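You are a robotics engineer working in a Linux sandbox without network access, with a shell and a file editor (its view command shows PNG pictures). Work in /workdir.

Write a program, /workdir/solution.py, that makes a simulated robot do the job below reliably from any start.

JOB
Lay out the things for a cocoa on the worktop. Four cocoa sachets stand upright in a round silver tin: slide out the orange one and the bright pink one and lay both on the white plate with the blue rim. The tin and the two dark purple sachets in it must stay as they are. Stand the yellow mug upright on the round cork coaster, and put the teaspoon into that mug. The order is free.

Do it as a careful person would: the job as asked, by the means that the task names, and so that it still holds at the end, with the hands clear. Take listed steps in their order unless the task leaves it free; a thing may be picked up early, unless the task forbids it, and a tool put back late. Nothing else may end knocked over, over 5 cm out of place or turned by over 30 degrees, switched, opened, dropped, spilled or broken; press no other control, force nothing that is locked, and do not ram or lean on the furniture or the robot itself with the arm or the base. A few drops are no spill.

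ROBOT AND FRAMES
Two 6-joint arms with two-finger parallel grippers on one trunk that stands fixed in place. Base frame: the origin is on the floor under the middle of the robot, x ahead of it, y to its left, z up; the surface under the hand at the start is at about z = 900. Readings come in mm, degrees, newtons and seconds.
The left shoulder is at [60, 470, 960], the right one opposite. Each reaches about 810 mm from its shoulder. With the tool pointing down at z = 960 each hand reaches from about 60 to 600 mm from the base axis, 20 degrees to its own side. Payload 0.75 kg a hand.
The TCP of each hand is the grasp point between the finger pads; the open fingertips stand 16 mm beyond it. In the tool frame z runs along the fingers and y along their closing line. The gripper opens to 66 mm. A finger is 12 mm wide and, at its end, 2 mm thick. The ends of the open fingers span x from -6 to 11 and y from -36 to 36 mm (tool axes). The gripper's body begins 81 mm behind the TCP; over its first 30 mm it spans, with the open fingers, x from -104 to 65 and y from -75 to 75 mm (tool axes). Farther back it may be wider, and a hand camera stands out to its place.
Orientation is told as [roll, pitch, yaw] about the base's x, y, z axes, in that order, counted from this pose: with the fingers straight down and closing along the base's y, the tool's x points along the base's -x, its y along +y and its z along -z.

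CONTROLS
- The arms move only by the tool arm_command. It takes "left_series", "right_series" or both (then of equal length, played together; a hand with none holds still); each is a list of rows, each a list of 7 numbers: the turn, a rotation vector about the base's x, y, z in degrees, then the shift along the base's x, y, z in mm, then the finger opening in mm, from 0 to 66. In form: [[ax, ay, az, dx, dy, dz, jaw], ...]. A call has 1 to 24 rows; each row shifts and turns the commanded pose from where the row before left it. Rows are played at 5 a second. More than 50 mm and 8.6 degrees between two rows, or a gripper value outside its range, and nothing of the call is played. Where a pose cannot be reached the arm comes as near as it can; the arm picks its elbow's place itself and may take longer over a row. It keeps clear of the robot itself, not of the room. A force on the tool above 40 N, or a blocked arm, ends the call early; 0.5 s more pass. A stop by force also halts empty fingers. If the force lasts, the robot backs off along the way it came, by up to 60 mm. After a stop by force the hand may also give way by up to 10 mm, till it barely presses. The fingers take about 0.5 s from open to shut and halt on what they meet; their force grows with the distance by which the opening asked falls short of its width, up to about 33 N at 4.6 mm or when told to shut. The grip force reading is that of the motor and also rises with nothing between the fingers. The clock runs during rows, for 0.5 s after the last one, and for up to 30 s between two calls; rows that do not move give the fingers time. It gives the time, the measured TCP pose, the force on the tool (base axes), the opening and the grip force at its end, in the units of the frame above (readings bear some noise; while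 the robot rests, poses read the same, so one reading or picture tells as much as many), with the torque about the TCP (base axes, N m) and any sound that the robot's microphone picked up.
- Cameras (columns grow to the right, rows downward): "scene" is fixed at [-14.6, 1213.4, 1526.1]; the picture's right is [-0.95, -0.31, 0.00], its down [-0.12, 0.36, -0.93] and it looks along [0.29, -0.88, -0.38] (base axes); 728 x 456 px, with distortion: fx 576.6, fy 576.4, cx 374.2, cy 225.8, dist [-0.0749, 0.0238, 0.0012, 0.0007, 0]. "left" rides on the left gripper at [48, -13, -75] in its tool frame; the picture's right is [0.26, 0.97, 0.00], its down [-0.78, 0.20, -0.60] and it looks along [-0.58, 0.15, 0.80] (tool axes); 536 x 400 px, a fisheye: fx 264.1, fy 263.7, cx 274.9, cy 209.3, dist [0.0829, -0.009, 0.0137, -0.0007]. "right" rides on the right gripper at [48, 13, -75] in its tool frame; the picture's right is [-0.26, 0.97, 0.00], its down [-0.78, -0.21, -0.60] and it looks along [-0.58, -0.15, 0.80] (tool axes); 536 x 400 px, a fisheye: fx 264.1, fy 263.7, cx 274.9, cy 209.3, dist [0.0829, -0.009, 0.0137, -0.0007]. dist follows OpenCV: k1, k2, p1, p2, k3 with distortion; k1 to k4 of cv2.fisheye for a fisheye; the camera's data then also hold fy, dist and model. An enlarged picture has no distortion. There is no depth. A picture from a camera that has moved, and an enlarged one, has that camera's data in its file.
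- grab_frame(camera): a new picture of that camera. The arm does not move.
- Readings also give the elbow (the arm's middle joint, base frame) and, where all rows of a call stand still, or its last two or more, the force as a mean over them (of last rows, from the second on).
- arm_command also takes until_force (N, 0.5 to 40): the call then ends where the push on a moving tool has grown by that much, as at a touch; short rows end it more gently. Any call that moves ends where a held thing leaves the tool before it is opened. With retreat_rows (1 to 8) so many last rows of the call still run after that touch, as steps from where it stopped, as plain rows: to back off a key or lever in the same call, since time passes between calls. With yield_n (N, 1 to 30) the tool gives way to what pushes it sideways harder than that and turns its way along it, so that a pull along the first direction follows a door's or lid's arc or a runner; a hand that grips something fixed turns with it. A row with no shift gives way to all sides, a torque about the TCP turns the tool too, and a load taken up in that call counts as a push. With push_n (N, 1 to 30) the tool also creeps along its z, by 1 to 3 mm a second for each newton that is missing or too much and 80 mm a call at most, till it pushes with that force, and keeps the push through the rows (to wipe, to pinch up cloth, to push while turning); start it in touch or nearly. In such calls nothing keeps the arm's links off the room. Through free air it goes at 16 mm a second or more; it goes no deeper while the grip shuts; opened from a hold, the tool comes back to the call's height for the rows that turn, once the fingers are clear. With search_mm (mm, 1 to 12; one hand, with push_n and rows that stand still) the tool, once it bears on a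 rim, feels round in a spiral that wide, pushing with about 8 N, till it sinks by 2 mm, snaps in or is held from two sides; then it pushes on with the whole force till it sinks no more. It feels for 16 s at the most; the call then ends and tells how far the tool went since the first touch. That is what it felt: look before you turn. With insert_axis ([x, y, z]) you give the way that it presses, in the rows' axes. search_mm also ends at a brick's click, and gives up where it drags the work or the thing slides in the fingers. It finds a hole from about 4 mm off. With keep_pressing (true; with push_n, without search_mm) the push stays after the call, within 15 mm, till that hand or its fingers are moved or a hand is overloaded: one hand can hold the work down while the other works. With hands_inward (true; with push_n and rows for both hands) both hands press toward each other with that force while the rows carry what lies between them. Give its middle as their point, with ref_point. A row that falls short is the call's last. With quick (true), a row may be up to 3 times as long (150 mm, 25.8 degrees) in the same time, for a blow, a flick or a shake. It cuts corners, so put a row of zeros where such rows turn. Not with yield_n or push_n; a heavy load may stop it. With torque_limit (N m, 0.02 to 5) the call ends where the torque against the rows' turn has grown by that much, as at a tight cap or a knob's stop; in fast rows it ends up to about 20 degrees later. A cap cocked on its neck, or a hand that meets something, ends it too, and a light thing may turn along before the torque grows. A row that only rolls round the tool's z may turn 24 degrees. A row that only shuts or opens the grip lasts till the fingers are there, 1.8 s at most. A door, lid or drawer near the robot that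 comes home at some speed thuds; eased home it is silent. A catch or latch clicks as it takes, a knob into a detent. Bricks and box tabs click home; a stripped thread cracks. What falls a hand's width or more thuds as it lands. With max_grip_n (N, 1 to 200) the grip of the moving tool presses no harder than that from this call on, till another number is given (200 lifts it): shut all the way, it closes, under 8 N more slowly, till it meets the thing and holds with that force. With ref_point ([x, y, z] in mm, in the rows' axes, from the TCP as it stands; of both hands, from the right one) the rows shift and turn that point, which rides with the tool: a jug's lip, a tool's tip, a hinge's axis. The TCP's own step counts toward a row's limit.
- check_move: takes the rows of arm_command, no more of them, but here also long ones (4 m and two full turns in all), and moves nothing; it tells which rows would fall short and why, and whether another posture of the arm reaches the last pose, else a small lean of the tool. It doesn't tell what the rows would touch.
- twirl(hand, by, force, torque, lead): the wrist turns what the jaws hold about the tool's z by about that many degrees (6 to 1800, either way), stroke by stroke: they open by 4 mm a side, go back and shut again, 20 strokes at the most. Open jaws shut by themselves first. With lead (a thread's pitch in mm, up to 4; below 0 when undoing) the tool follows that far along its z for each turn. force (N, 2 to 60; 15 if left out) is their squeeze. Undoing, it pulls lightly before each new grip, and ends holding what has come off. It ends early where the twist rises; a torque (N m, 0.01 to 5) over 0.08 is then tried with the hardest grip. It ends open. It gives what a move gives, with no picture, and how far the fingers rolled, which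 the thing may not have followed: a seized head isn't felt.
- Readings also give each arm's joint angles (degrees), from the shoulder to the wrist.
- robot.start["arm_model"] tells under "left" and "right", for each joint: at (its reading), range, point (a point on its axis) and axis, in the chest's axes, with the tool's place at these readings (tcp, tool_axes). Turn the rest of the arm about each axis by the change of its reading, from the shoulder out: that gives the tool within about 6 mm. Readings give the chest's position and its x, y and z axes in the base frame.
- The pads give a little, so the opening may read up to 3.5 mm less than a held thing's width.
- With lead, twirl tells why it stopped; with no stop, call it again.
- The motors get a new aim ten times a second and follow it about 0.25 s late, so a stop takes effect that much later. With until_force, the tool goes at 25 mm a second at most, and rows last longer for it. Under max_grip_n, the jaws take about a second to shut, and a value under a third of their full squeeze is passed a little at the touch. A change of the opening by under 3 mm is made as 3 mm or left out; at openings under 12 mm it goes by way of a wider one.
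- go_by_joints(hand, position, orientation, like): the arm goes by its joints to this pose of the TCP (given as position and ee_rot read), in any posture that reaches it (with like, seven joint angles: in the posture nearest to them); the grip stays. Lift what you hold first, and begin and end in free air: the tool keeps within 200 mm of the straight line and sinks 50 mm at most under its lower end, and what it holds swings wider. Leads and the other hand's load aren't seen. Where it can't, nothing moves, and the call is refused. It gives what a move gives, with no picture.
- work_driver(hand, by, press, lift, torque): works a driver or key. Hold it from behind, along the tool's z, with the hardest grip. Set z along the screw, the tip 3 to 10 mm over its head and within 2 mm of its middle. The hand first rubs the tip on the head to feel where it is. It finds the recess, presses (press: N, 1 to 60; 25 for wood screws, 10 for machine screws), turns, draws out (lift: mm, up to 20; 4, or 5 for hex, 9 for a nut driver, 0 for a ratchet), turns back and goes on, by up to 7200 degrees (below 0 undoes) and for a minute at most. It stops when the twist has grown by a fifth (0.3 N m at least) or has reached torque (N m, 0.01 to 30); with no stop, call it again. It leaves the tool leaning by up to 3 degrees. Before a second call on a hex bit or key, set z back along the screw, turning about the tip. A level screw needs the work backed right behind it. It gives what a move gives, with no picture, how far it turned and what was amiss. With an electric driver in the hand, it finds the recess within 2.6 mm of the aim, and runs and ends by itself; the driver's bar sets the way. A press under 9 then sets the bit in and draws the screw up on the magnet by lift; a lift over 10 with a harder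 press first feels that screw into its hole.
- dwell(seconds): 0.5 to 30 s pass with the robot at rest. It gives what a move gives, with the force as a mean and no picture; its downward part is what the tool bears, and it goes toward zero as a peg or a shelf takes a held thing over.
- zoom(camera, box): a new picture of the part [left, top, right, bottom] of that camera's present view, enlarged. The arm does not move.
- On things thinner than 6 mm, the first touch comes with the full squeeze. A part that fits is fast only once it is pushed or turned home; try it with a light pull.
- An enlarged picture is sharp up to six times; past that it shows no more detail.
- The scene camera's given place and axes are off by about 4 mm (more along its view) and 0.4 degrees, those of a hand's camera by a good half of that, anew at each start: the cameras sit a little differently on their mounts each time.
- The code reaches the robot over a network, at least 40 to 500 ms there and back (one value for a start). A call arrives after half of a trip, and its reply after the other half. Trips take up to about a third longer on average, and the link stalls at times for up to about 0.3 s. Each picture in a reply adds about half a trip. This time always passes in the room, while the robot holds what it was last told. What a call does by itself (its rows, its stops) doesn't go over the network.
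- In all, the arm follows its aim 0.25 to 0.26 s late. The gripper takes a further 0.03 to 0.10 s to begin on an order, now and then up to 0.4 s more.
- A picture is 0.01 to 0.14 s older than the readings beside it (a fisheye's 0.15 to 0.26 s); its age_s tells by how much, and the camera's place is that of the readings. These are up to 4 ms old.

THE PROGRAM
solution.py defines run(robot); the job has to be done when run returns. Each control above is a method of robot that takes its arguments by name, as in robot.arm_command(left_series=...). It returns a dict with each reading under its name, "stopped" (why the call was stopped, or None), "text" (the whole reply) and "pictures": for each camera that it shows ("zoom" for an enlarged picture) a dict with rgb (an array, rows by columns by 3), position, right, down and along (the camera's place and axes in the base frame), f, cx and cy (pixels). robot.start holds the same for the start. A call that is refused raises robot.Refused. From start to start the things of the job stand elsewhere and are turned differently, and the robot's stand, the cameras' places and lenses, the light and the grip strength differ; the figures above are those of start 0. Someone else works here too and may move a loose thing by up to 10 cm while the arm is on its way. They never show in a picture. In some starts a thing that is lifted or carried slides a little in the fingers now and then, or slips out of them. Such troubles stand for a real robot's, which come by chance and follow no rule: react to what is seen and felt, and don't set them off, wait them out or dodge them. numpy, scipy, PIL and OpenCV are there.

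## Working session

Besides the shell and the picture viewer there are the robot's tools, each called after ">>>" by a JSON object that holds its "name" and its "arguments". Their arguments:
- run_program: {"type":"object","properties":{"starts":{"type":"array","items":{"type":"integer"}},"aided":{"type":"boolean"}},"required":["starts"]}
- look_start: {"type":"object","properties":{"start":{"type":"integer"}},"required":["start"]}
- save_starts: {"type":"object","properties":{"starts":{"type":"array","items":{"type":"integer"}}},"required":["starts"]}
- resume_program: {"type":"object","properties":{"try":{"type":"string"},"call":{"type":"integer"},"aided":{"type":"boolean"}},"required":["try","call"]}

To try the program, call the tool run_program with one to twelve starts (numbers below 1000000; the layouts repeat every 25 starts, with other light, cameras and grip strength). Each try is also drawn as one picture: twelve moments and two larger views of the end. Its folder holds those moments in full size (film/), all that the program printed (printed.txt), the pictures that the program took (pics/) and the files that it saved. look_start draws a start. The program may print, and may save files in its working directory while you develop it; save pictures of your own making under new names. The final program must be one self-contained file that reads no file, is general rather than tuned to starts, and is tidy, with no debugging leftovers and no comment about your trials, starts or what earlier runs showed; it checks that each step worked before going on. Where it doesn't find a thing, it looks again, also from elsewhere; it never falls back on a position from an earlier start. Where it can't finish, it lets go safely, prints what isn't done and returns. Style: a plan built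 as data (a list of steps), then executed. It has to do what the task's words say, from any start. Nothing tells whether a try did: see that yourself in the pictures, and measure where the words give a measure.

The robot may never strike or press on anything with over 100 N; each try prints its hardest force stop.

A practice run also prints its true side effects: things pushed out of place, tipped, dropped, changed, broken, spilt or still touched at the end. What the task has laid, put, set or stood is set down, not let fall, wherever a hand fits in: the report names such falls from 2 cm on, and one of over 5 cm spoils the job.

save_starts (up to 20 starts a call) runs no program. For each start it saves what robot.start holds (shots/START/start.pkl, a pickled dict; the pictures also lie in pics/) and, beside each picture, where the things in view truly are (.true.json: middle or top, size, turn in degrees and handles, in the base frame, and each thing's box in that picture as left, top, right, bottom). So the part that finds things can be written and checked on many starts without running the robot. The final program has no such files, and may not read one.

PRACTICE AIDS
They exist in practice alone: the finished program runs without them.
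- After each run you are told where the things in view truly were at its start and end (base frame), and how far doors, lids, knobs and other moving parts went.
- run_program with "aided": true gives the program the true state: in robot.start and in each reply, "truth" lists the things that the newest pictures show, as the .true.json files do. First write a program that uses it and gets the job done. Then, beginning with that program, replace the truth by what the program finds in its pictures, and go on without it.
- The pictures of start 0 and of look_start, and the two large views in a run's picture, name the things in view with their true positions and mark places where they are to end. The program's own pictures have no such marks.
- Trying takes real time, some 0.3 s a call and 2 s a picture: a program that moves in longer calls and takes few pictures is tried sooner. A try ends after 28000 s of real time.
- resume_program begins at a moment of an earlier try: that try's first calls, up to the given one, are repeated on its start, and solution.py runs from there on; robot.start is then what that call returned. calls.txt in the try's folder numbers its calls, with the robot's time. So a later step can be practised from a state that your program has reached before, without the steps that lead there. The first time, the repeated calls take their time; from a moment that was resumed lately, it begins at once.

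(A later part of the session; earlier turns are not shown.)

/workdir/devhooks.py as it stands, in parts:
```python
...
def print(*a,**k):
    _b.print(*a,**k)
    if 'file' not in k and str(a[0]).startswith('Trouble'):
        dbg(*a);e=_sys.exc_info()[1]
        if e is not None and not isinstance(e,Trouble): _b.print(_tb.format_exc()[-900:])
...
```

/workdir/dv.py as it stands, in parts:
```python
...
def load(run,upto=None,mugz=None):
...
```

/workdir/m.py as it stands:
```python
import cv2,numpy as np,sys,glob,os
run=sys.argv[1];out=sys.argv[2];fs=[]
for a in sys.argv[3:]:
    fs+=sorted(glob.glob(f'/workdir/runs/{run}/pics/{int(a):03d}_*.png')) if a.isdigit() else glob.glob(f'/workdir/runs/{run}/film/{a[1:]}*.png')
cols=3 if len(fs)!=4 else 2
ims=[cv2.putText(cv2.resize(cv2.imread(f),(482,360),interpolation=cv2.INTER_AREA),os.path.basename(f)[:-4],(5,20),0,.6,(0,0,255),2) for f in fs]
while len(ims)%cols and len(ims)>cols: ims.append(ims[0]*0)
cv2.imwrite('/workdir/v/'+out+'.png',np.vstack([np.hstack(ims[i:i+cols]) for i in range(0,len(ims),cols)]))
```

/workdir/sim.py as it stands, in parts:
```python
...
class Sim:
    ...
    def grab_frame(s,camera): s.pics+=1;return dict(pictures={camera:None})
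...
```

View /workdir/runs/011_start113/film.png

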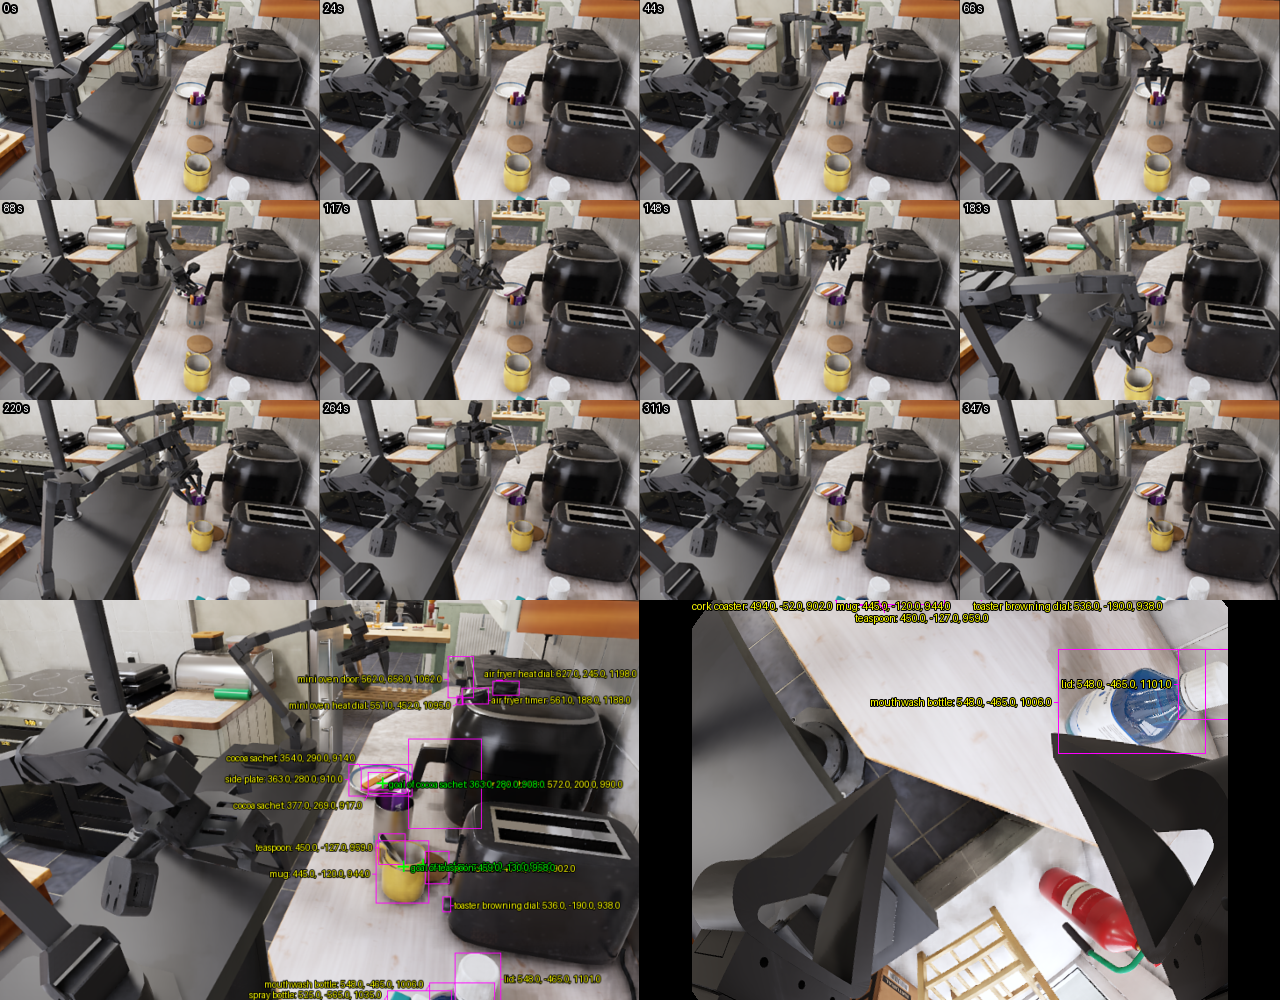

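```bash
cd /workdir && python3 m.py 011_start113 a 90 92 96 103 109 112; python3 - <<'EOF'
import json
for n in (92,96,103): 
    j=json.load(open(f'/workdir/runs/011_start113/pics/{n:03d}_right.json'));print(n,j['position'],j['along'])
EOF
```

```text
92 [435.7, -396.6, 1142.5] [-0.3923, 0.2367, -0.8889]
96 [426.7, -416.7, 1088.9] [-0.368, 0.2636, -0.8917]
103 [481.5, -166.0, 1078.9] [-0.4433, 0.1114, -0.8894]
```

View /workdir/v/a.png

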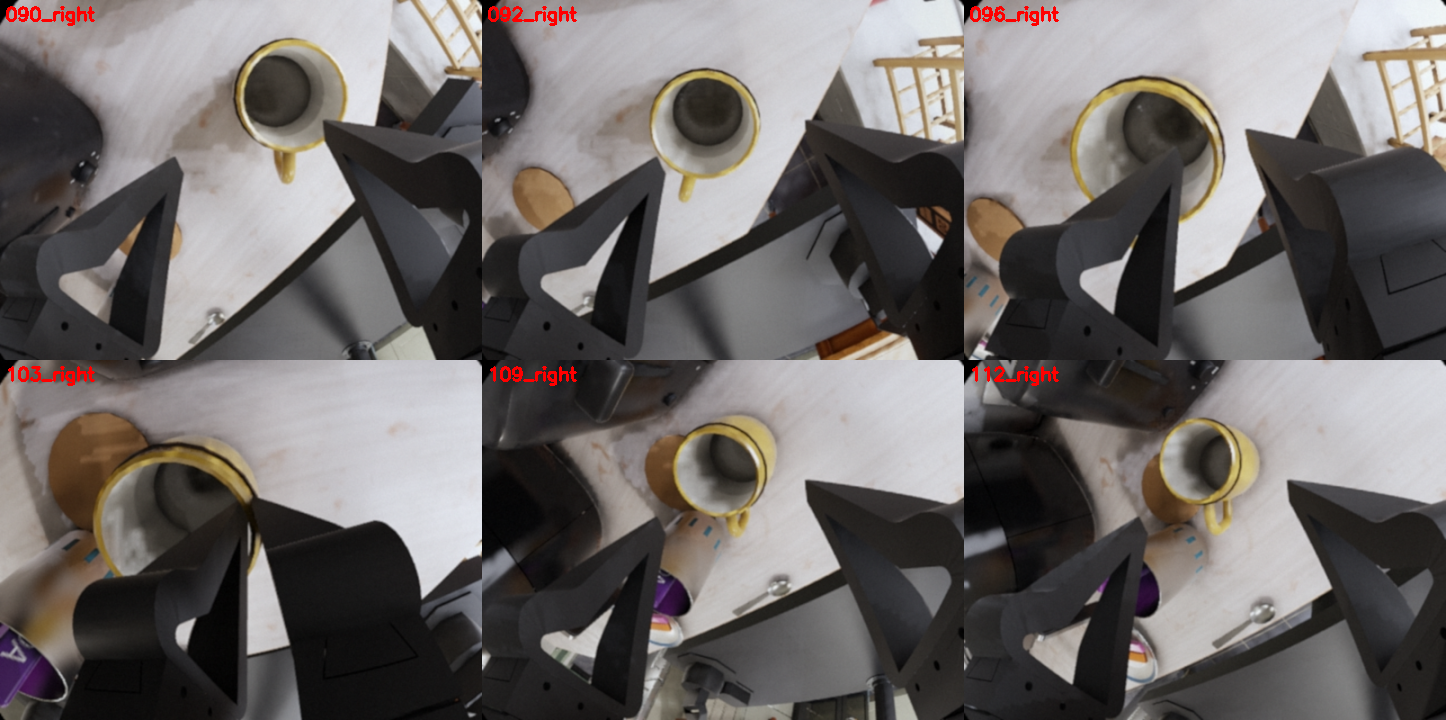

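```bash
cd /workdir && cat > solution.py <<'EOF'
def run(robot):
    s=robot.start
    print({k:v for k,v in s.items() if k.startswith('right_')},s.get('stopped'))
    r=robot.grab_frame(camera='right')
    print([(t['name'],t['centre'],t['tilt'],t['yaw']) for t in r['truth'] if t['name'] in('mug','cork coaster')])
EOF
```

```text
(no output)
```

>>> {"name": "resume_program", "arguments": {"try": "011_start113", "call": 78, "aided": true}}

```text
start 113: the program ran to its end; ended at 193 s after 1 calls; force stops 0; side effects: mug is still touched; picture: runs/012_start113/film.png
truly, at the start (base frame, mm): cocoa sachet middle [399.0, -9.0, 971.0], turned -67.0 degrees; side plate middle [364.0, 283.0, 910.0], turned 23.0 degrees; cocoa sachet middle [411.0, 21.0, 974.0], turned -157.0 degrees; mug middle [451.0, -292.0, 944.0], turned 125.0 degrees; cork coaster middle [453.0, -127.0, 902.0], turned -156.0 degrees; teaspoon middle [281.0, 10.0, 904.0], turned -85.0 degrees; mini oven heat dial middle [551.0, 452.0, 1095.0], turned to 0.0 degrees (shut 0.0, open 240.0); cocoa sachet middle [429.0, -21.0, 974.0], turned 23.0 degrees; cocoa sachet middle [441.0, 9.0, 971.0], turned 113.0 degrees; sachet tin middle [420.0, 0.0, 957.0], turned 0.0 degrees; mini oven timer middle [551.0, 452.0, 975.0], turned to 0.0 degrees (shut 0.0, open 210.0); mini oven door middle [562.0, 656.0, 1062.0], turned to 0.0 degrees (shut 0.0, open 86.0); toaster cancel button middle [540.0, -130.0, 938.0], slid to -0.0 (shut 0.0, open 2.0); toaster browning dial middle [536.0, -190.0, 938.0], turned to 100.0 degrees (shut 0.0, open 250.0); air fryer timer middle [561.0, 188.0, 1188.0], turned to 0.0 degrees (shut 0.0, open 210.0); air fryer heat dial middle [627.0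, 245.0, 1198.0], turned to 0.0 degrees (shut 0.0, open 240.0)
truly, at the end (base frame, mm): cocoa sachet middle [354.0, 290.0, 914.0], turned -30.0 degrees; side plate middle [363.0, 280.0, 910.0], turned 24.0 degrees; cocoa sachet middle [377.0, 269.0, 917.0], turned 150.0 degrees; mug middle [408.0, -358.0, 949.0], turned 124.0 degrees; cork coaster middle [453.0, -127.0, 902.0], turned -156.0 degrees; teaspoon middle [281.0, 10.0, 904.0], turned -85.0 degrees; mouthwash bottle middle [548.0, -465.0, 1006.0], turned -160.0 degrees; lid middle [548.0, -465.0, 1101.0], turned -160.0 degrees; spray bottle middle [525.0, -565.0, 1035.0], turned -15.0 degrees; mini oven heat dial middle [551.0, 452.0, 1095.0], turned to 0.0 degrees (shut 0.0, open 240.0); toaster browning dial middle [536.0, -190.0, 938.0], turned to 100.0 degrees (shut 0.0, open 250.0); mini oven timer middle [551.0, 452.0, 975.0], turned to 0.0 degrees (shut 0.0, open 210.0); toaster cancel button middle [540.0, -130.0, 938.0], slid to -0.0 (shut 0.0, open 2.0); air fryer timer middle [561.0, 188.0, 1188.0], turned to 0.0 degrees (shut 0.0, open 210.0); toaster lever middle [646.0, -160.0, 1026.0], slid to -0.0 (shut 0.0, open 76.0); air fryer heat dial middle [627.0, 245.0, 1198.0], turned to 0.0 degrees (shut 0.0, open 240.0)
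truly, parts that move: mini oven heat dial turns from 0 (shut) to 240 (open) degrees: 0 at the start, 0 to 0 on the way, 0 at the end; mini oven timer turns from 0 (shut) to 210 (open) degrees: 0 at the start, 0 to 0 on the way, 0 at the end; mini oven door turns from 0 (shut) to 86 (open) degrees: 0 at the start, 0 to 0 on the way, 0 at the end; toaster cancel button slides from 0 (shut) to 2 (open) mm: -0 at the start, -0 to -0 on the way, -0 at the end; toaster browning dial turns from 0 (shut) to 250 (open) degrees: 100 at the start, 100 to 100 on the way, 100 at the end; air fryer timer turns from 0 (shut) to 210 (open) degrees: 0 at the start, 0 to 0 on the way, 0 at the end; air fryer heat dial turns from 0 (shut) to 240 (open) degrees: 0 at the start, 0 to 0 on the way, 0 at the end; toaster lever slides from 0 (shut) to 76 (open) mm: -0 at the start, -0 to -0 on the way, -0 at the end
{'right_position': [400.0, -398.4, 1000.0], 'right_ee_rot': [3.4, 8.7, 158.5], 'right_contact_force': [0.4, -1.5, -11.4], 'right_torque': [0.05, -0.27, 0.08], 'right_opening': 3.4, 'right_gripper_force': 30.0, 'right_joint angles': [16.5, -4.2, 0.0, 107.0, -8.4, 72.5, -139.5], 'right_elbow': [96.0, -459.0, 1264.1]} None
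[('mug', [408.0, -359.0, 949.0], 3, 124.0), ('cork coaster', [453.0, -127.0, 902.0], 0, -156.0)]
```

>>> {"name": "resume_program", "arguments": {"try": "011_start113", "call": 79, "aided": true}}

```text
start 113: the program ran to its end; ended at 198 s after 1 calls; force stops 0; side effects: table mat was pushed out of place; mug is still touched; picture: runs/013_start113/film.png
truly, at the start (base frame, mm): cocoa sachet middle [399.0, -9.0, 971.0], turned -67.0 degrees; side plate middle [364.0, 283.0, 910.0], turned 23.0 degrees; cocoa sachet middle [411.0, 21.0, 974.0], turned -157.0 degrees; mug middle [451.0, -292.0, 944.0], turned 125.0 degrees; cork coaster middle [453.0, -127.0, 902.0], turned -156.0 degrees; teaspoon middle [281.0, 10.0, 904.0], turned -85.0 degrees; mini oven heat dial middle [551.0, 452.0, 1095.0], turned to 0.0 degrees (shut 0.0, open 240.0); cocoa sachet middle [429.0, -21.0, 974.0], turned 23.0 degrees; cocoa sachet middle [441.0, 9.0, 971.0], turned 113.0 degrees; sachet tin middle [420.0, 0.0, 957.0], turned 0.0 degrees; mini oven timer middle [551.0, 452.0, 975.0], turned to 0.0 degrees (shut 0.0, open 210.0); mini oven door middle [562.0, 656.0, 1062.0], turned to 0.0 degrees (shut 0.0, open 86.0); toaster cancel button middle [540.0, -130.0, 938.0], slid to -0.0 (shut 0.0, open 2.0); toaster browning dial middle [536.0, -190.0, 938.0], turned to 100.0 degrees (shut 0.0, open 250.0); air fryer timer middle [561.0, 188.0, 1188.0], turned to 0.0 degrees (shut 0.0, open 210.0); air fryer heat dial middle [627.0, 245.0, 1198.0], turned to 0.0 degrees (shut 0.0, open 240.0)
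truly, at the end (base frame, mm): cocoa sachet middle [354.0, 290.0, 914.0], turned -30.0 degrees; side plate middle [363.0, 280.0, 910.0], turned 24.0 degrees; cocoa sachet middle [377.0, 269.0, 917.0], turned 150.0 degrees; mug middle [443.0, -120.0, 945.0], turned 143.0 degrees; cork coaster middle [455.0, -47.0, 903.0], turned -149.0 degrees; teaspoon middle [281.0, 10.0, 904.0], turned -85.0 degrees; toaster browning dial middle [536.0, -190.0, 938.0], turned to 100.0 degrees (shut 0.0, open 250.0); toaster cancel button middle [540.0, -130.0, 938.0], slid to -0.0 (shut 0.0, open 2.0); cocoa sachet middle [423.0, 15.0, 975.0], turned 29.0 degrees; toaster lever middle [646.0, -160.0, 1026.0], slid to -0.0 (shut 0.0, open 76.0); sachet tin middle [413.0, 33.0, 957.0], turned 7.0 degrees; cocoa sachet middle [432.0, 43.0, 971.0], turned 124.0 degrees; toaster middle [677.0, -160.0, 995.0], turned -90.0 degrees; mini oven heat dial middle [551.0, 452.0, 1095.0], turned to 0.0 degrees (shut 0.0, open 240.0); mini oven timer middle [551.0, 452.0, 975.0], turned to 0.0 degrees (shut 0.0, open 210.0); mouthwash bottle middle [548.0, -465.0, 1006.0], turned -160.0 degrees
truly, parts that move: mini oven heat dial turns from 0 (shut) to 240 (open) degrees: 0 at the start, 0 to 0 on the way, 0 at the end; mini oven timer turns from 0 (shut) to 210 (open) degrees: 0 at the start, 0 to 0 on the way, 0 at the end; mini oven door turns from 0 (shut) to 86 (open) degrees: 0 at the start, 0 to 0 on the way, 0 at the end; toaster cancel button slides from 0 (shut) to 2 (open) mm: -0 at the start, -0 to -0 on the way, -0 at the end; toaster browning dial turns from 0 (shut) to 250 (open) degrees: 100 at the start, 100 to 100 on the way, 100 at the end; air fryer timer turns from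 0 (shut) to 210 (open) degrees: 0 at the start, 0 to 0 on the way, 0 at the end; air fryer heat dial turns from 0 (shut) to 240 (open) degrees: 0 at the start, 0 to 0 on the way, 0 at the end; toaster lever slides from 0 (shut) to 76 (open) mm: -0 at the start, -0 to -0 on the way, -0 at the end
{'right_position': [447.4, -160.0, 999.6], 'right_ee_rot': [3.5, 9.1, 178.1], 'right_contact_force': [-15.9, -17.3, -5.8], 'right_torque': [0.2, -0.15, 0.07], 'right_opening': 3.4, 'right_gripper_force': 30.0, 'right_joint angles': [42.2, 25.2, 0.0, 66.7, -8.9, 84.1, -135.1], 'right_elbow': [194.0, -348.0, 1206.1]} None
[('mug', [443.0, -120.0, 945.0], 4, 143.0), ('cork coaster', [455.0, -47.0, 903.0], 0, -149.0)]
```

>>> {"name": "resume_program", "arguments": {"try": "011_start113", "call": 76, "aided": true}}

```text
start 113: the program ran to its end; ended at 190 s after 1 calls; force stops 0; side effects: mug is still touched; picture: runs/014_start113/film.png
truly, at the start (base frame, mm): cocoa sachet middle [399.0, -9.0, 971.0], turned -67.0 degrees; side plate middle [364.0, 283.0, 910.0], turned 23.0 degrees; cocoa sachet middle [411.0, 21.0, 974.0], turned -157.0 degrees; mug middle [451.0, -292.0, 944.0], turned 125.0 degrees; cork coaster middle [453.0, -127.0, 902.0], turned -156.0 degrees; teaspoon middle [281.0, 10.0, 904.0], turned -85.0 degrees; mini oven heat dial middle [551.0, 452.0, 1095.0], turned to 0.0 degrees (shut 0.0, open 240.0); cocoa sachet middle [429.0, -21.0, 974.0], turned 23.0 degrees; cocoa sachet middle [441.0, 9.0, 971.0], turned 113.0 degrees; sachet tin middle [420.0, 0.0, 957.0], turned 0.0 degrees; mini oven timer middle [551.0, 452.0, 975.0], turned to 0.0 degrees (shut 0.0, open 210.0); mini oven door middle [562.0, 656.0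, 1062.0], turned to 0.0 degrees (shut 0.0, open 86.0); toaster cancel button middle [540.0, -130.0, 938.0], slid to -0.0 (shut 0.0, open 2.0); toaster browning dial middle [536.0, -190.0, 938.0], turned to 100.0 degrees (shut 0.0, open 250.0); air fryer timer middle [561.0, 188.0, 1188.0], turned to 0.0 degrees (shut 0.0, open 210.0); air fryer heat dial middle [627.0, 245.0, 1198.0], turned to 0.0 degrees (shut 0.0, open 240.0)
truly, at the end (base frame, mm): cocoa sachet middle [354.0, 290.0, 914.0], turned -30.0 degrees; side plate middle [363.0, 280.0, 910.0], turned 24.0 degrees; cocoa sachet middle [377.0, 269.0, 917.0], turned 150.0 degrees; mug middle [408.0, -356.0, 944.0], turned 127.0 degrees; cork coaster middle [453.0, -127.0, 902.0], turned -156.0 degrees; teaspoon middle [281.0, 10.0, 904.0], turned -85.0 degrees; mouthwash bottle middle [548.0, -465.0, 1006.0], turned -160.0 degrees; lid middle [548.0, -465.0, 1101.0], turned -160.0 degrees; spray bottle middle [525.0, -565.0, 1035.0], turned -15.0 degrees; toaster browning dial middle [536.0, -190.0, 938.0], turned to 100.0 degrees (shut 0.0, open 250.0); mini oven heat dial middle [551.0, 452.0, 1095.0], turned to 0.0 degrees (shut 0.0, open 240.0); toaster cancel button middle [540.0, -130.0, 938.0], slid to -0.0 (shut 0.0, open 2.0); mini oven timer middle [551.0, 452.0, 975.0], turned to 0.0 degrees (shut 0.0, open 210.0); air fryer timer middle [561.0, 188.0, 1188.0], turned to 0.0 degrees (shut 0.0, open 210.0); toaster lever middle [646.0, -160.0, 1026.0], slid to -0.0 (shut 0.0, open 76.0); toaster middle [677.0, -160.0, 995.0], turned -90.0 degrees
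truly, parts that move: mini oven heat dial turns from 0 (shut) to 240 (open) degrees: 0 at the start, 0 to 0 on the way, 0 at the end; mini oven timer turns from 0 (shut) to 210 (open) degrees: 0 at the start, 0 to 0 on the way, 0 at the end; mini oven door turns from 0 (shut) to 86 (open) degrees: 0 at the start, 0 to 0 on the way, 0 at the end; toaster cancel button slides from 0 (shut) to 2 (open) mm: -0 at the start, -0 to -0 on the way, -0 at the end; toaster browning dial turns from 0 (shut) to 250 (open) degrees: 100 at the start, 100 to 100 on the way, 100 at the end; air fryer timer turns from 0 (shut) to 210 (open) degrees: 0 at the start, 0 to 0 on the way, 0 at the end; air fryer heat dial turns from 0 (shut) to 240 (open) degrees: 0 at the start, 0 to 0 on the way, 0 at the end; toaster lever slides from 0 (shut) to 76 (open) mm: -0 at the start, -0 to -0 on the way, -0 at the end
{'right_position': [401.1, -398.1, 981.3], 'right_ee_rot': [3.4, 9.3, 157.9], 'right_contact_force': [-1.2, 0.7, 7.9], 'right_mean force': [-0.18, 0.71, 6.88], 'right_torque': [0.03, 0.16, 0.02], 'right_opening': 4.2, 'right_gripper_force': 30.0, 'right_joint angles': [16.7, -3.4, 0.0, 109.8, -9.1, 68.7, -138.0], 'right_elbow': [100.1, -458.0, 1263.0]} None
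[('mug', [407.0, -356.0, 944.0], 0, 127.0), ('cork coaster', [453.0, -127.0, 902.0], 0, -156.0)]
```

```bash
cd /workdir && cp final_011.py solution.py; ls runs/011_start102/pics/*.png | sed 's/.*\///' | tail -12 | tr '\n' ' '; python3 - <<'EOF'
import glob,subprocess,os
n=[os.path.basename(f)[:3] for f in sorted(glob.glob('/workdir/runs/011_start102/pics/*.png'))][-8:-2]
subprocess.run(['python3','m.py','011_start102','a']+n)
EOF
```

```text
087_right.png 094_right.png 103_right.png 107_left.png 109_left.png 113_left.png 124_left.png 133_right.png 135_right.png 138_right.png 141_left.png 143_left.png 
```

View /workdir/v/a.png

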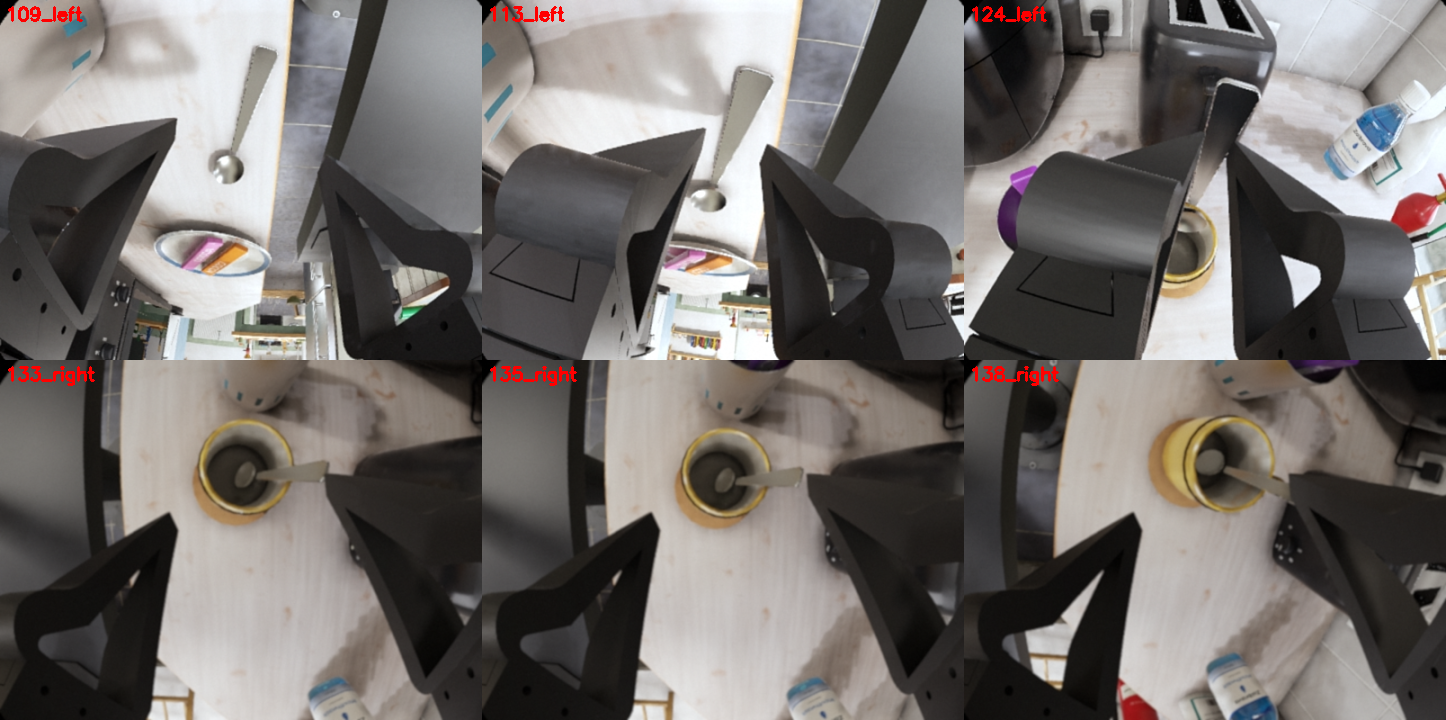

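```bash
cd /workdir; free -m; wc -l src/*; cat src/a_core.py
```

```text
               total        used        free      shared  buff/cache   available
Mem:            3984         348        3621          13         235        3636
Swap:              0           0           0
  333 src/a_core.py
  295 src/b_sight.py
  230 src/c_find.py
  194 src/d_room.py
  236 src/e_plan.py
  398 src/f_job.py
   53 src/z_run.py
 1739 total
"""Lay out the things for a cocoa: two sachets on the plate, the mug on the coaster, the spoon in it.

The hand cameras find everything. Round things and the worktop's edge also serve as landmarks from
which the errors of the arms' readings are estimated. Poses are 4 x 4 matrices, in mm and degrees,
and most functions take whole arrays of them, so that many ways of doing a step can be compared.
"""
from collections import namedtuple
from functools import partial

import cv2
import numpy as np
from scipy import ndimage, optimize
from scipy.spatial.transform import Rotation

WORKTOP = 900.0
FREE_DEPTH = 268.0          # how far behind the worktop's front edge the hands may go
DEPTH_BESIDE_FRYER = ((-620, -590, 200, 220), (226, FREE_DEPTH, FREE_DEPTH, 250))   # less at the bottles and the oven
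OPEN = 66.0
FINGERTIP = (2.0, 0.0, 16.0)

TIN_RADIUS, TIN_TOP, TIN_FLOOR = 40.0, WORKTOP + 115, WORKTOP + 4
MUG_RADIUS, MUG_WALL, MUG_HANDLE = 39.0, 5.0, 77.0
MUG_TAPER = 5.0             # degrees by which its wall leans inward at the rim
COASTER_HEIGHT = 5.0
PLATE_RADIUS = 93.0
PLATE_PROFILE = ((0, 55, 90, 96, 99), (8, 8, 20, 20, 0))    # heights over the distance from the middle
SACHET_WIDTH, SACHET_THICKNESS = 24.0, 10.0
SACHET_LENGTH = {"orange": 135.0, "pink": 141.0, "purple": 138.0}
SPOON_LENGTH = 134.0


class Trouble(Exception):
    """A step cannot go on as planned."""


class Missing(Trouble):
    """A thing was looked for all over the worktop in vain."""


def safely(action, *arguments):
    """What the action gives, or None if it ran into trouble, which is then told."""
    try:
        return action(*arguments)
    except Exception as trouble:
        print(f"Trouble: {trouble}.")


# ---------------------------------------------------------------------------------------- geometry

def shift(x=0.0, y=0.0, z=0.0):
    offset = np.stack(np.broadcast_arrays(x, y, z), -1)
    pose = np.zeros(offset.shape[:-1] + (4, 4)) + np.eye(4)
    pose[..., :3, 3] = offset
    return pose


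def turn(axis, degrees):
    angle = np.radians(degrees)
    pose = np.zeros(np.shape(angle) + (4, 4)) + np.eye(4)
    i, j = (axis + 1) % 3, (axis + 2) % 3
    pose[..., i, i] = pose[..., j, j] = np.cos(angle)
    pose[..., j, i], pose[..., i, j] = np.sin(angle), -np.sin(angle)
    return pose


rx, ry, rz = (partial(turn, axis) for axis in range(3))
inverse = np.linalg.inv
length = partial(np.linalg.norm, axis=-1)


def nudge(step):
    """A pose from a shift and small turns, given as [x, y, z, about x, about y, about z]."""
    x, y, z, a, b, c = np.moveaxis(step, -1, 0)
    return shift(x, y, z) @ rz(c) @ ry(b) @ rx(a)


def pointing(heading, tilt, roll):
    """Fingers leaning by tilt from straight down toward heading; at roll 0 the camera is beneath."""
    return rz(heading) @ ry(180 - np.asarray(tilt)) @ rz(roll)


def origin(pose):
    return pose[..., :3, 3]


def place(pose, points):
    return np.asarray(points) @ np.swapaxes(pose[..., :3, :3], -1, -2) + pose[..., None, :3, 3]


def beneath(points, height=0.0):
    return points * [1, 1, 0] + [0, 0, WORKTOP + height]


def unit(vector):
    return vector / (length(vector)[..., None] + 1e-9)


def angle_of(y, x):
    return np.degrees(np.arctan2(y, x))


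def difference(start, end):
    """The turn and the shift, in base axes, that lead from one pose to another."""
    rotation = Rotation.from_matrix(end[:3, :3] @ start[:3, :3].T)
    return rotation.as_rotvec(degrees=True), origin(end) - origin(start)


def between(start, end, count):
    """Poses along the straight way from start to end, the last of them being end."""
    rotation, offset = difference(start, end)
    share = np.arange(1, count + 1)[:, None] / count
    poses = shift(*(origin(start) + share * offset).T)
    poses[:, :3, :3] = Rotation.from_rotvec(share * rotation, degrees=True).as_matrix() @ start[:3, :3]
    return poses


def combinations(*values):
    return [axis.ravel().astype(float) for axis in np.meshgrid(*values, indexing="ij")]


def lattice(xs, ys, zs):
    return np.stack(np.meshgrid(xs, ys, zs, indexing="ij"), -1).astype(float)


def circle(count):
    angle = np.arange(count) * 2 * np.pi / count
    return np.c_[np.cos(angle), np.sin(angle), np.zeros(count)]


def cylinder(radius, height):
    """Points round a cylinder that hangs from the origin."""
    return np.concatenate([radius * circle(12) - [0, 0, down] for down in np.linspace(0, height, 3)])


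def ramp(value, zero, one):
    return np.clip((value - zero) / (one - zero), 0, 1)


def cheapest(cost, what):
    if not np.isfinite(np.min(cost, initial=np.inf)):
        raise Trouble(f"no way to {what}")
    return np.argmin(cost)


def climb(score, spread, rounds=14, count=200):
    """The arguments near zero with the best score, by drawing samples about the best so far."""
    random = np.random.default_rng(0)
    spread = np.asarray(spread, float)
    mean, shape = np.zeros(len(spread)), np.eye(len(spread))
    for _ in range(rounds):
        samples = random.multivariate_normal(mean, shape, count)
        best = samples[np.argsort(-score(samples * spread))[:count // 8]]
        mean, shape = best.mean(0), 0.3 * shape + 0.7 * np.atleast_2d(np.cov(best.T))
    return mean * spread


# -------------------------------------------------------------------------------------------- arms

UPPER_ARM, FOREARM, HAND, ELBOW_CRANK = 305.85, 300.0, 199.75, 11.22
JOINTS_LOW = np.array([-120, -80, 20, -150, 14, -168.0])
JOINTS_HIGH = np.array([120, 62, 165, 150, 122, 168.0])
STRETCHED = 55.0            # with the elbow bent less than this, friction reads as a great force on the tool
NOTHING = np.zeros((0, 3))
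HAND_BODY = np.concatenate([part.reshape(-1, 3) for part in (
    lattice((-18, 18), np.linspace(-75, 75, 7), (-79, -110)),
    lattice((-108, -84, -60), (-22, 22), (-92, -132)),
    lattice((44, 66), (-23, 0, 23), (-69, -92)),
    lattice((-35, 35), (-30, 30), (-130, -165, -200)))])


def finger_points(jaw, depths=(0, 6, 12, 19, 27, 36, 48, 61, 78)):
    """Points on the edges of both fingers at these distances from their tips: (finger, point, 3)."""
    side, depth, across, outer = combinations((-1, 1), depths, (-1, 1), (0, 1))
    widening = np.minimum(depth, 61)
    x = FINGERTIP[0] + across * (5.5 + 0.37 * widening)
    y = side * (jaw / 2 + 0.09 * widening + outer * (2.5 + 0.31 * widening))
    return np.c_[x, y, FINGERTIP[2] - depth].reshape(2, -1, 3)


class Arm:
    """One arm: its kinematics, the errors of its readings, and motion that allows for its friction."""

    ERROR_SPREAD = np.r_[1.5, 1.5, 1.5, 3, 3, 3, 4, 4, 4, 0.3, 0.3, 0.3, 0.25, 0.25, 0.25]

    def __init__(self, robot, name):
        self.robot, self.name = robot, name
        self.mirror = m = -1 if name == "left" else 1
        self.shoulder = shift(60, -470 * m, 960)
        self.mount = shift(47.6, 12.7 * m, -75)
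        self.mount[:3, :3] = np.transpose(
            [[-0.2559 * m, 0.9667, 0], [-0.7758, -0.2054 * m, -0.5966], [-0.5767, -0.1527 * m, 0.8026]])
        self.error = np.zeros(15)       # joint offsets, the shoulder's place and lean, the camera's aim
        self.lag = np.c_[[0, 0.5, 0.3, 0, 0, 0], [0.08, 0.7, 0.35, 0.1, 0.2, 0.2]]     # sag, friction
        self.lag_doubt = np.zeros((6, 2, 2)) + np.eye(2) * (0.4 * self.lag[:, 1, None, None]) ** 2
        self.way = np.zeros(6)
        self.load = NOTHING             # points of the thing in the hand, in the tool frame
        self.slipped = False            # whether that thing has been felt to leave the fingers
        self.home = self.solve(shift(310, -410 * m, 1150) @ pointing(40 * m, 35, 150 * m))
        self.read(robot.start)
        self.aim, self.aim_known, self.jaw = self.joints, False, OPEN

    def read(self, reply):
        self.opening = reply[f"{self.name}_opening"]
        self.joints = np.delete(np.array(reply[f"{self.name}_joint angles"], float), 2)
        pose = nudge(np.r_[reply[f"{self.name}_position"], reply[f"{self.name}_ee_rot"]]) @ ry(180)
        finer = self.solve(pose)
        if np.abs(finer - self.joints).max() < 0.6:
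            self.joints = finer

    def links(self, joints):
        """Poses of the elbow, the wrist and the tool as the readings tell them."""
        q, m = np.moveaxis(joints, -1, 0), self.mirror
        elbow = self.shoulder @ rz(m * q[0]) @ ry(q[1] + ELBOW_CRANK) @ shift(z=UPPER_ARM)
        wrist = elbow @ ry(q[2] - ELBOW_CRANK) @ shift(z=FOREARM)
        return elbow, wrist, wrist @ rz(m * q[3]) @ ry(q[4]) @ rz(m * q[5]) @ shift(z=HAND)

    def solve(self, pose):
        """Joint angles that read as this pose; not a number where it is out of reach."""
        local, m = inverse(self.shoulder) @ pose, self.mirror
        x, y, z = np.moveaxis(origin(local) - HAND * local[..., :3, 2], -1, 0)
        cosine = (x * x + y * y + z * z - UPPER_ARM ** 2 - FOREARM ** 2) / (2 * UPPER_ARM * FOREARM)
        bend = np.arccos(np.where(np.abs(cosine) < 1, cosine, np.nan))
        heading = angle_of(y, x)
        lean = angle_of(np.hypot(x, y), z) - angle_of(FOREARM * np.sin(bend), UPPER_ARM + FOREARM * cosine)
        w = ry(-lean - np.degrees(bend)) @ rz(-heading) @ local
        return np.stack([
            m * heading, lean - ELBOW_CRANK, np.degrees(bend) + ELBOW_CRANK,
            m * angle_of(w[..., 1, 2], w[..., 0, 2]),
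            angle_of(np.hypot(w[..., 0, 2], w[..., 1, 2]), w[..., 2, 2]),
            m * angle_of(w[..., 2, 1], -w[..., 2, 0])], -1)

    def stand(self):
        return self.shoulder @ nudge(self.error[6:12]) @ inverse(self.shoulder)

    def tool_at(self, joints):
        """Where the tool truly is at these readings."""
        return self.stand() @ self.links(joints + self.error[:6])[2]

    def camera_at(self, joints):
        return self.tool_at(joints) @ self.mount @ nudge(np.r_[0, 0, 0, self.error[12:]])

    def joints_for(self, pose):
        """The readings at which the tool truly has this pose."""
        return self.solve(inverse(self.stand()) @ pose) - self.error[:6]

    @property
    def pose(self):
        return self.tool_at(self.joints)

    def spare(self, joints):
        """Degrees left to the nearest joint limit."""
        return np.nan_to_num(np.minimum(joints - JOINTS_LOW, JOINTS_HIGH - joints), nan=-99).min(-1)

    def renew_aim(self):
        """Command the present pose outright, so that the rows that follow start from a known one."""
        pose = self.links(self.joints + [0, -0.7, -0.5, 0, 0, 0])[2]
        angles = Rotation.from_matrix((pose @ ry(180))[:3, :3]).as_euler("xyz", degrees=True)
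        try:
            self.read(self.robot.go_by_joints(
                hand=self.name, position=origin(pose).tolist(), orientation=angles.tolist(),
                like=np.insert(self.joints, 2, 0).tolist()))
        except self.robot.Refused:
            return
        self.aim, self.aim_known, self.way = self.solve(pose), True, np.zeros(6)

    def rows_to(self, aim, jaw):
        start, end = self.links(self.aim)[2], self.links(aim)[2]
        rotation, offset = difference(start, end)
        count = max(1, int(np.ceil(max(length(rotation) / 8.4, length(offset) / 48))))
        self.aim = aim
        return [[*(rotation / count).tolist(), *(offset / count).tolist(), float(jaw)]] * count

    def follow(self, path, jaw=None, rest=1, learn=True, **options):
        """Lead the readings through these joint angles. Tells whether the arm was stopped."""
        self.jaw = self.jaw if jaw is None else jaw
        rows, start, last = [], self.joints, self.joints
        for joints in path:
            moves = np.abs(joints - last) > 0.06
            self.way, last = np.where(moves, np.sign(joints - last), self.way), np.where(moves, joints, last)
            aim = joints - self.lag[:, 0] + self.lag[:, 1] * self.way
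            rows += self.rows_to(np.where(moves, aim, self.aim), self.jaw)
        rows += [[0.0] * 6 + [float(self.jaw)]] * rest
        for first in range(0, len(rows), 24):
            reply = self.robot.arm_command(**{f"{self.name}_series": rows[first:first + 24]}, **options)
            self.read(reply)
            self.slipped |= "left the tool" in str(reply["stopped"])
            if reply["stopped"] or "out of reach" in reply["text"]:
                self.aim, self.aim_known, self.way = self.joints - self.lag[:, 0], False, np.zeros(6)
                return True
        if learn and len(path):
            self.learn_lag(np.abs(self.joints - start))
        return False

    def learn_lag(self, travelled):
        """A Kalman filter per joint on: reading - aim = sag - friction * way."""
        self.lag_doubt[:, 0, 0] += 0.03 ** 2 + min(0.01 * travelled.max(), 0.25) ** 2
        basis = np.c_[np.ones(6), -self.way]
        gain = np.einsum("jab,jb->ja", self.lag_doubt, basis)
        spread = (gain * basis).sum(1) + 0.05 ** 2 + (self.way == 0) * self.lag[:, 1] ** 2
        surprise = self.joints - self.aim - (basis * self.lag).sum(1)
        self.lag += gain * (surprise / spread)[:, None]
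        self.lag[:, 1] = np.clip(self.lag[:, 1], 0.02, 2)
        self.lag_doubt -= gain[:, :, None] * gain[:, None] / spread[:, None, None]

    def swing(self, *goals, **options):
        """Move all joints evenly from one of these postures to the next."""
        path = [self.joints]
        for goal in goals:
            poses = self.links(np.linspace(path[-1], goal, 13))[2]
            size = max(max(length(rotation) / 7.5, length(offset) / 38)
                       for rotation, offset in map(difference, poses, poses[1:]))
            path.extend(np.linspace(path[-1], goal, int(np.ceil(12 * size - 1e-6)) + 1)[1:])
        return self.follow(path[1:], **options)

    def glide(self, *goals, step=20.0, **options):
        """Move the tool on straight lines through these poses, by at most step mm a row."""
        poses = [self.pose]
        for goal in goals:
            rotation, offset = difference(poses[-1], goal)
            poses.extend(between(poses[-1], goal, int(max(length(rotation) / 6, length(offset) / step)) + 1))
        path = self.joints_for(np.array(poses[1:]))
        if self.spare(path).min() < -6:
            raise Trouble(f"the {self.name} arm does not reach")
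        return self.follow(path, **options)

    def settle(self, goal, tolerance=1.2, **options):
        """Correct what friction and load have left of the way to the goal."""
        for _ in range(3):
            if length(origin(goal) - origin(self.pose)) < tolerance or self.glide(goal, **options):
                return

    def grip(self, jaw, **options):
        self.follow([], jaw=jaw, rest=3, **options)
```

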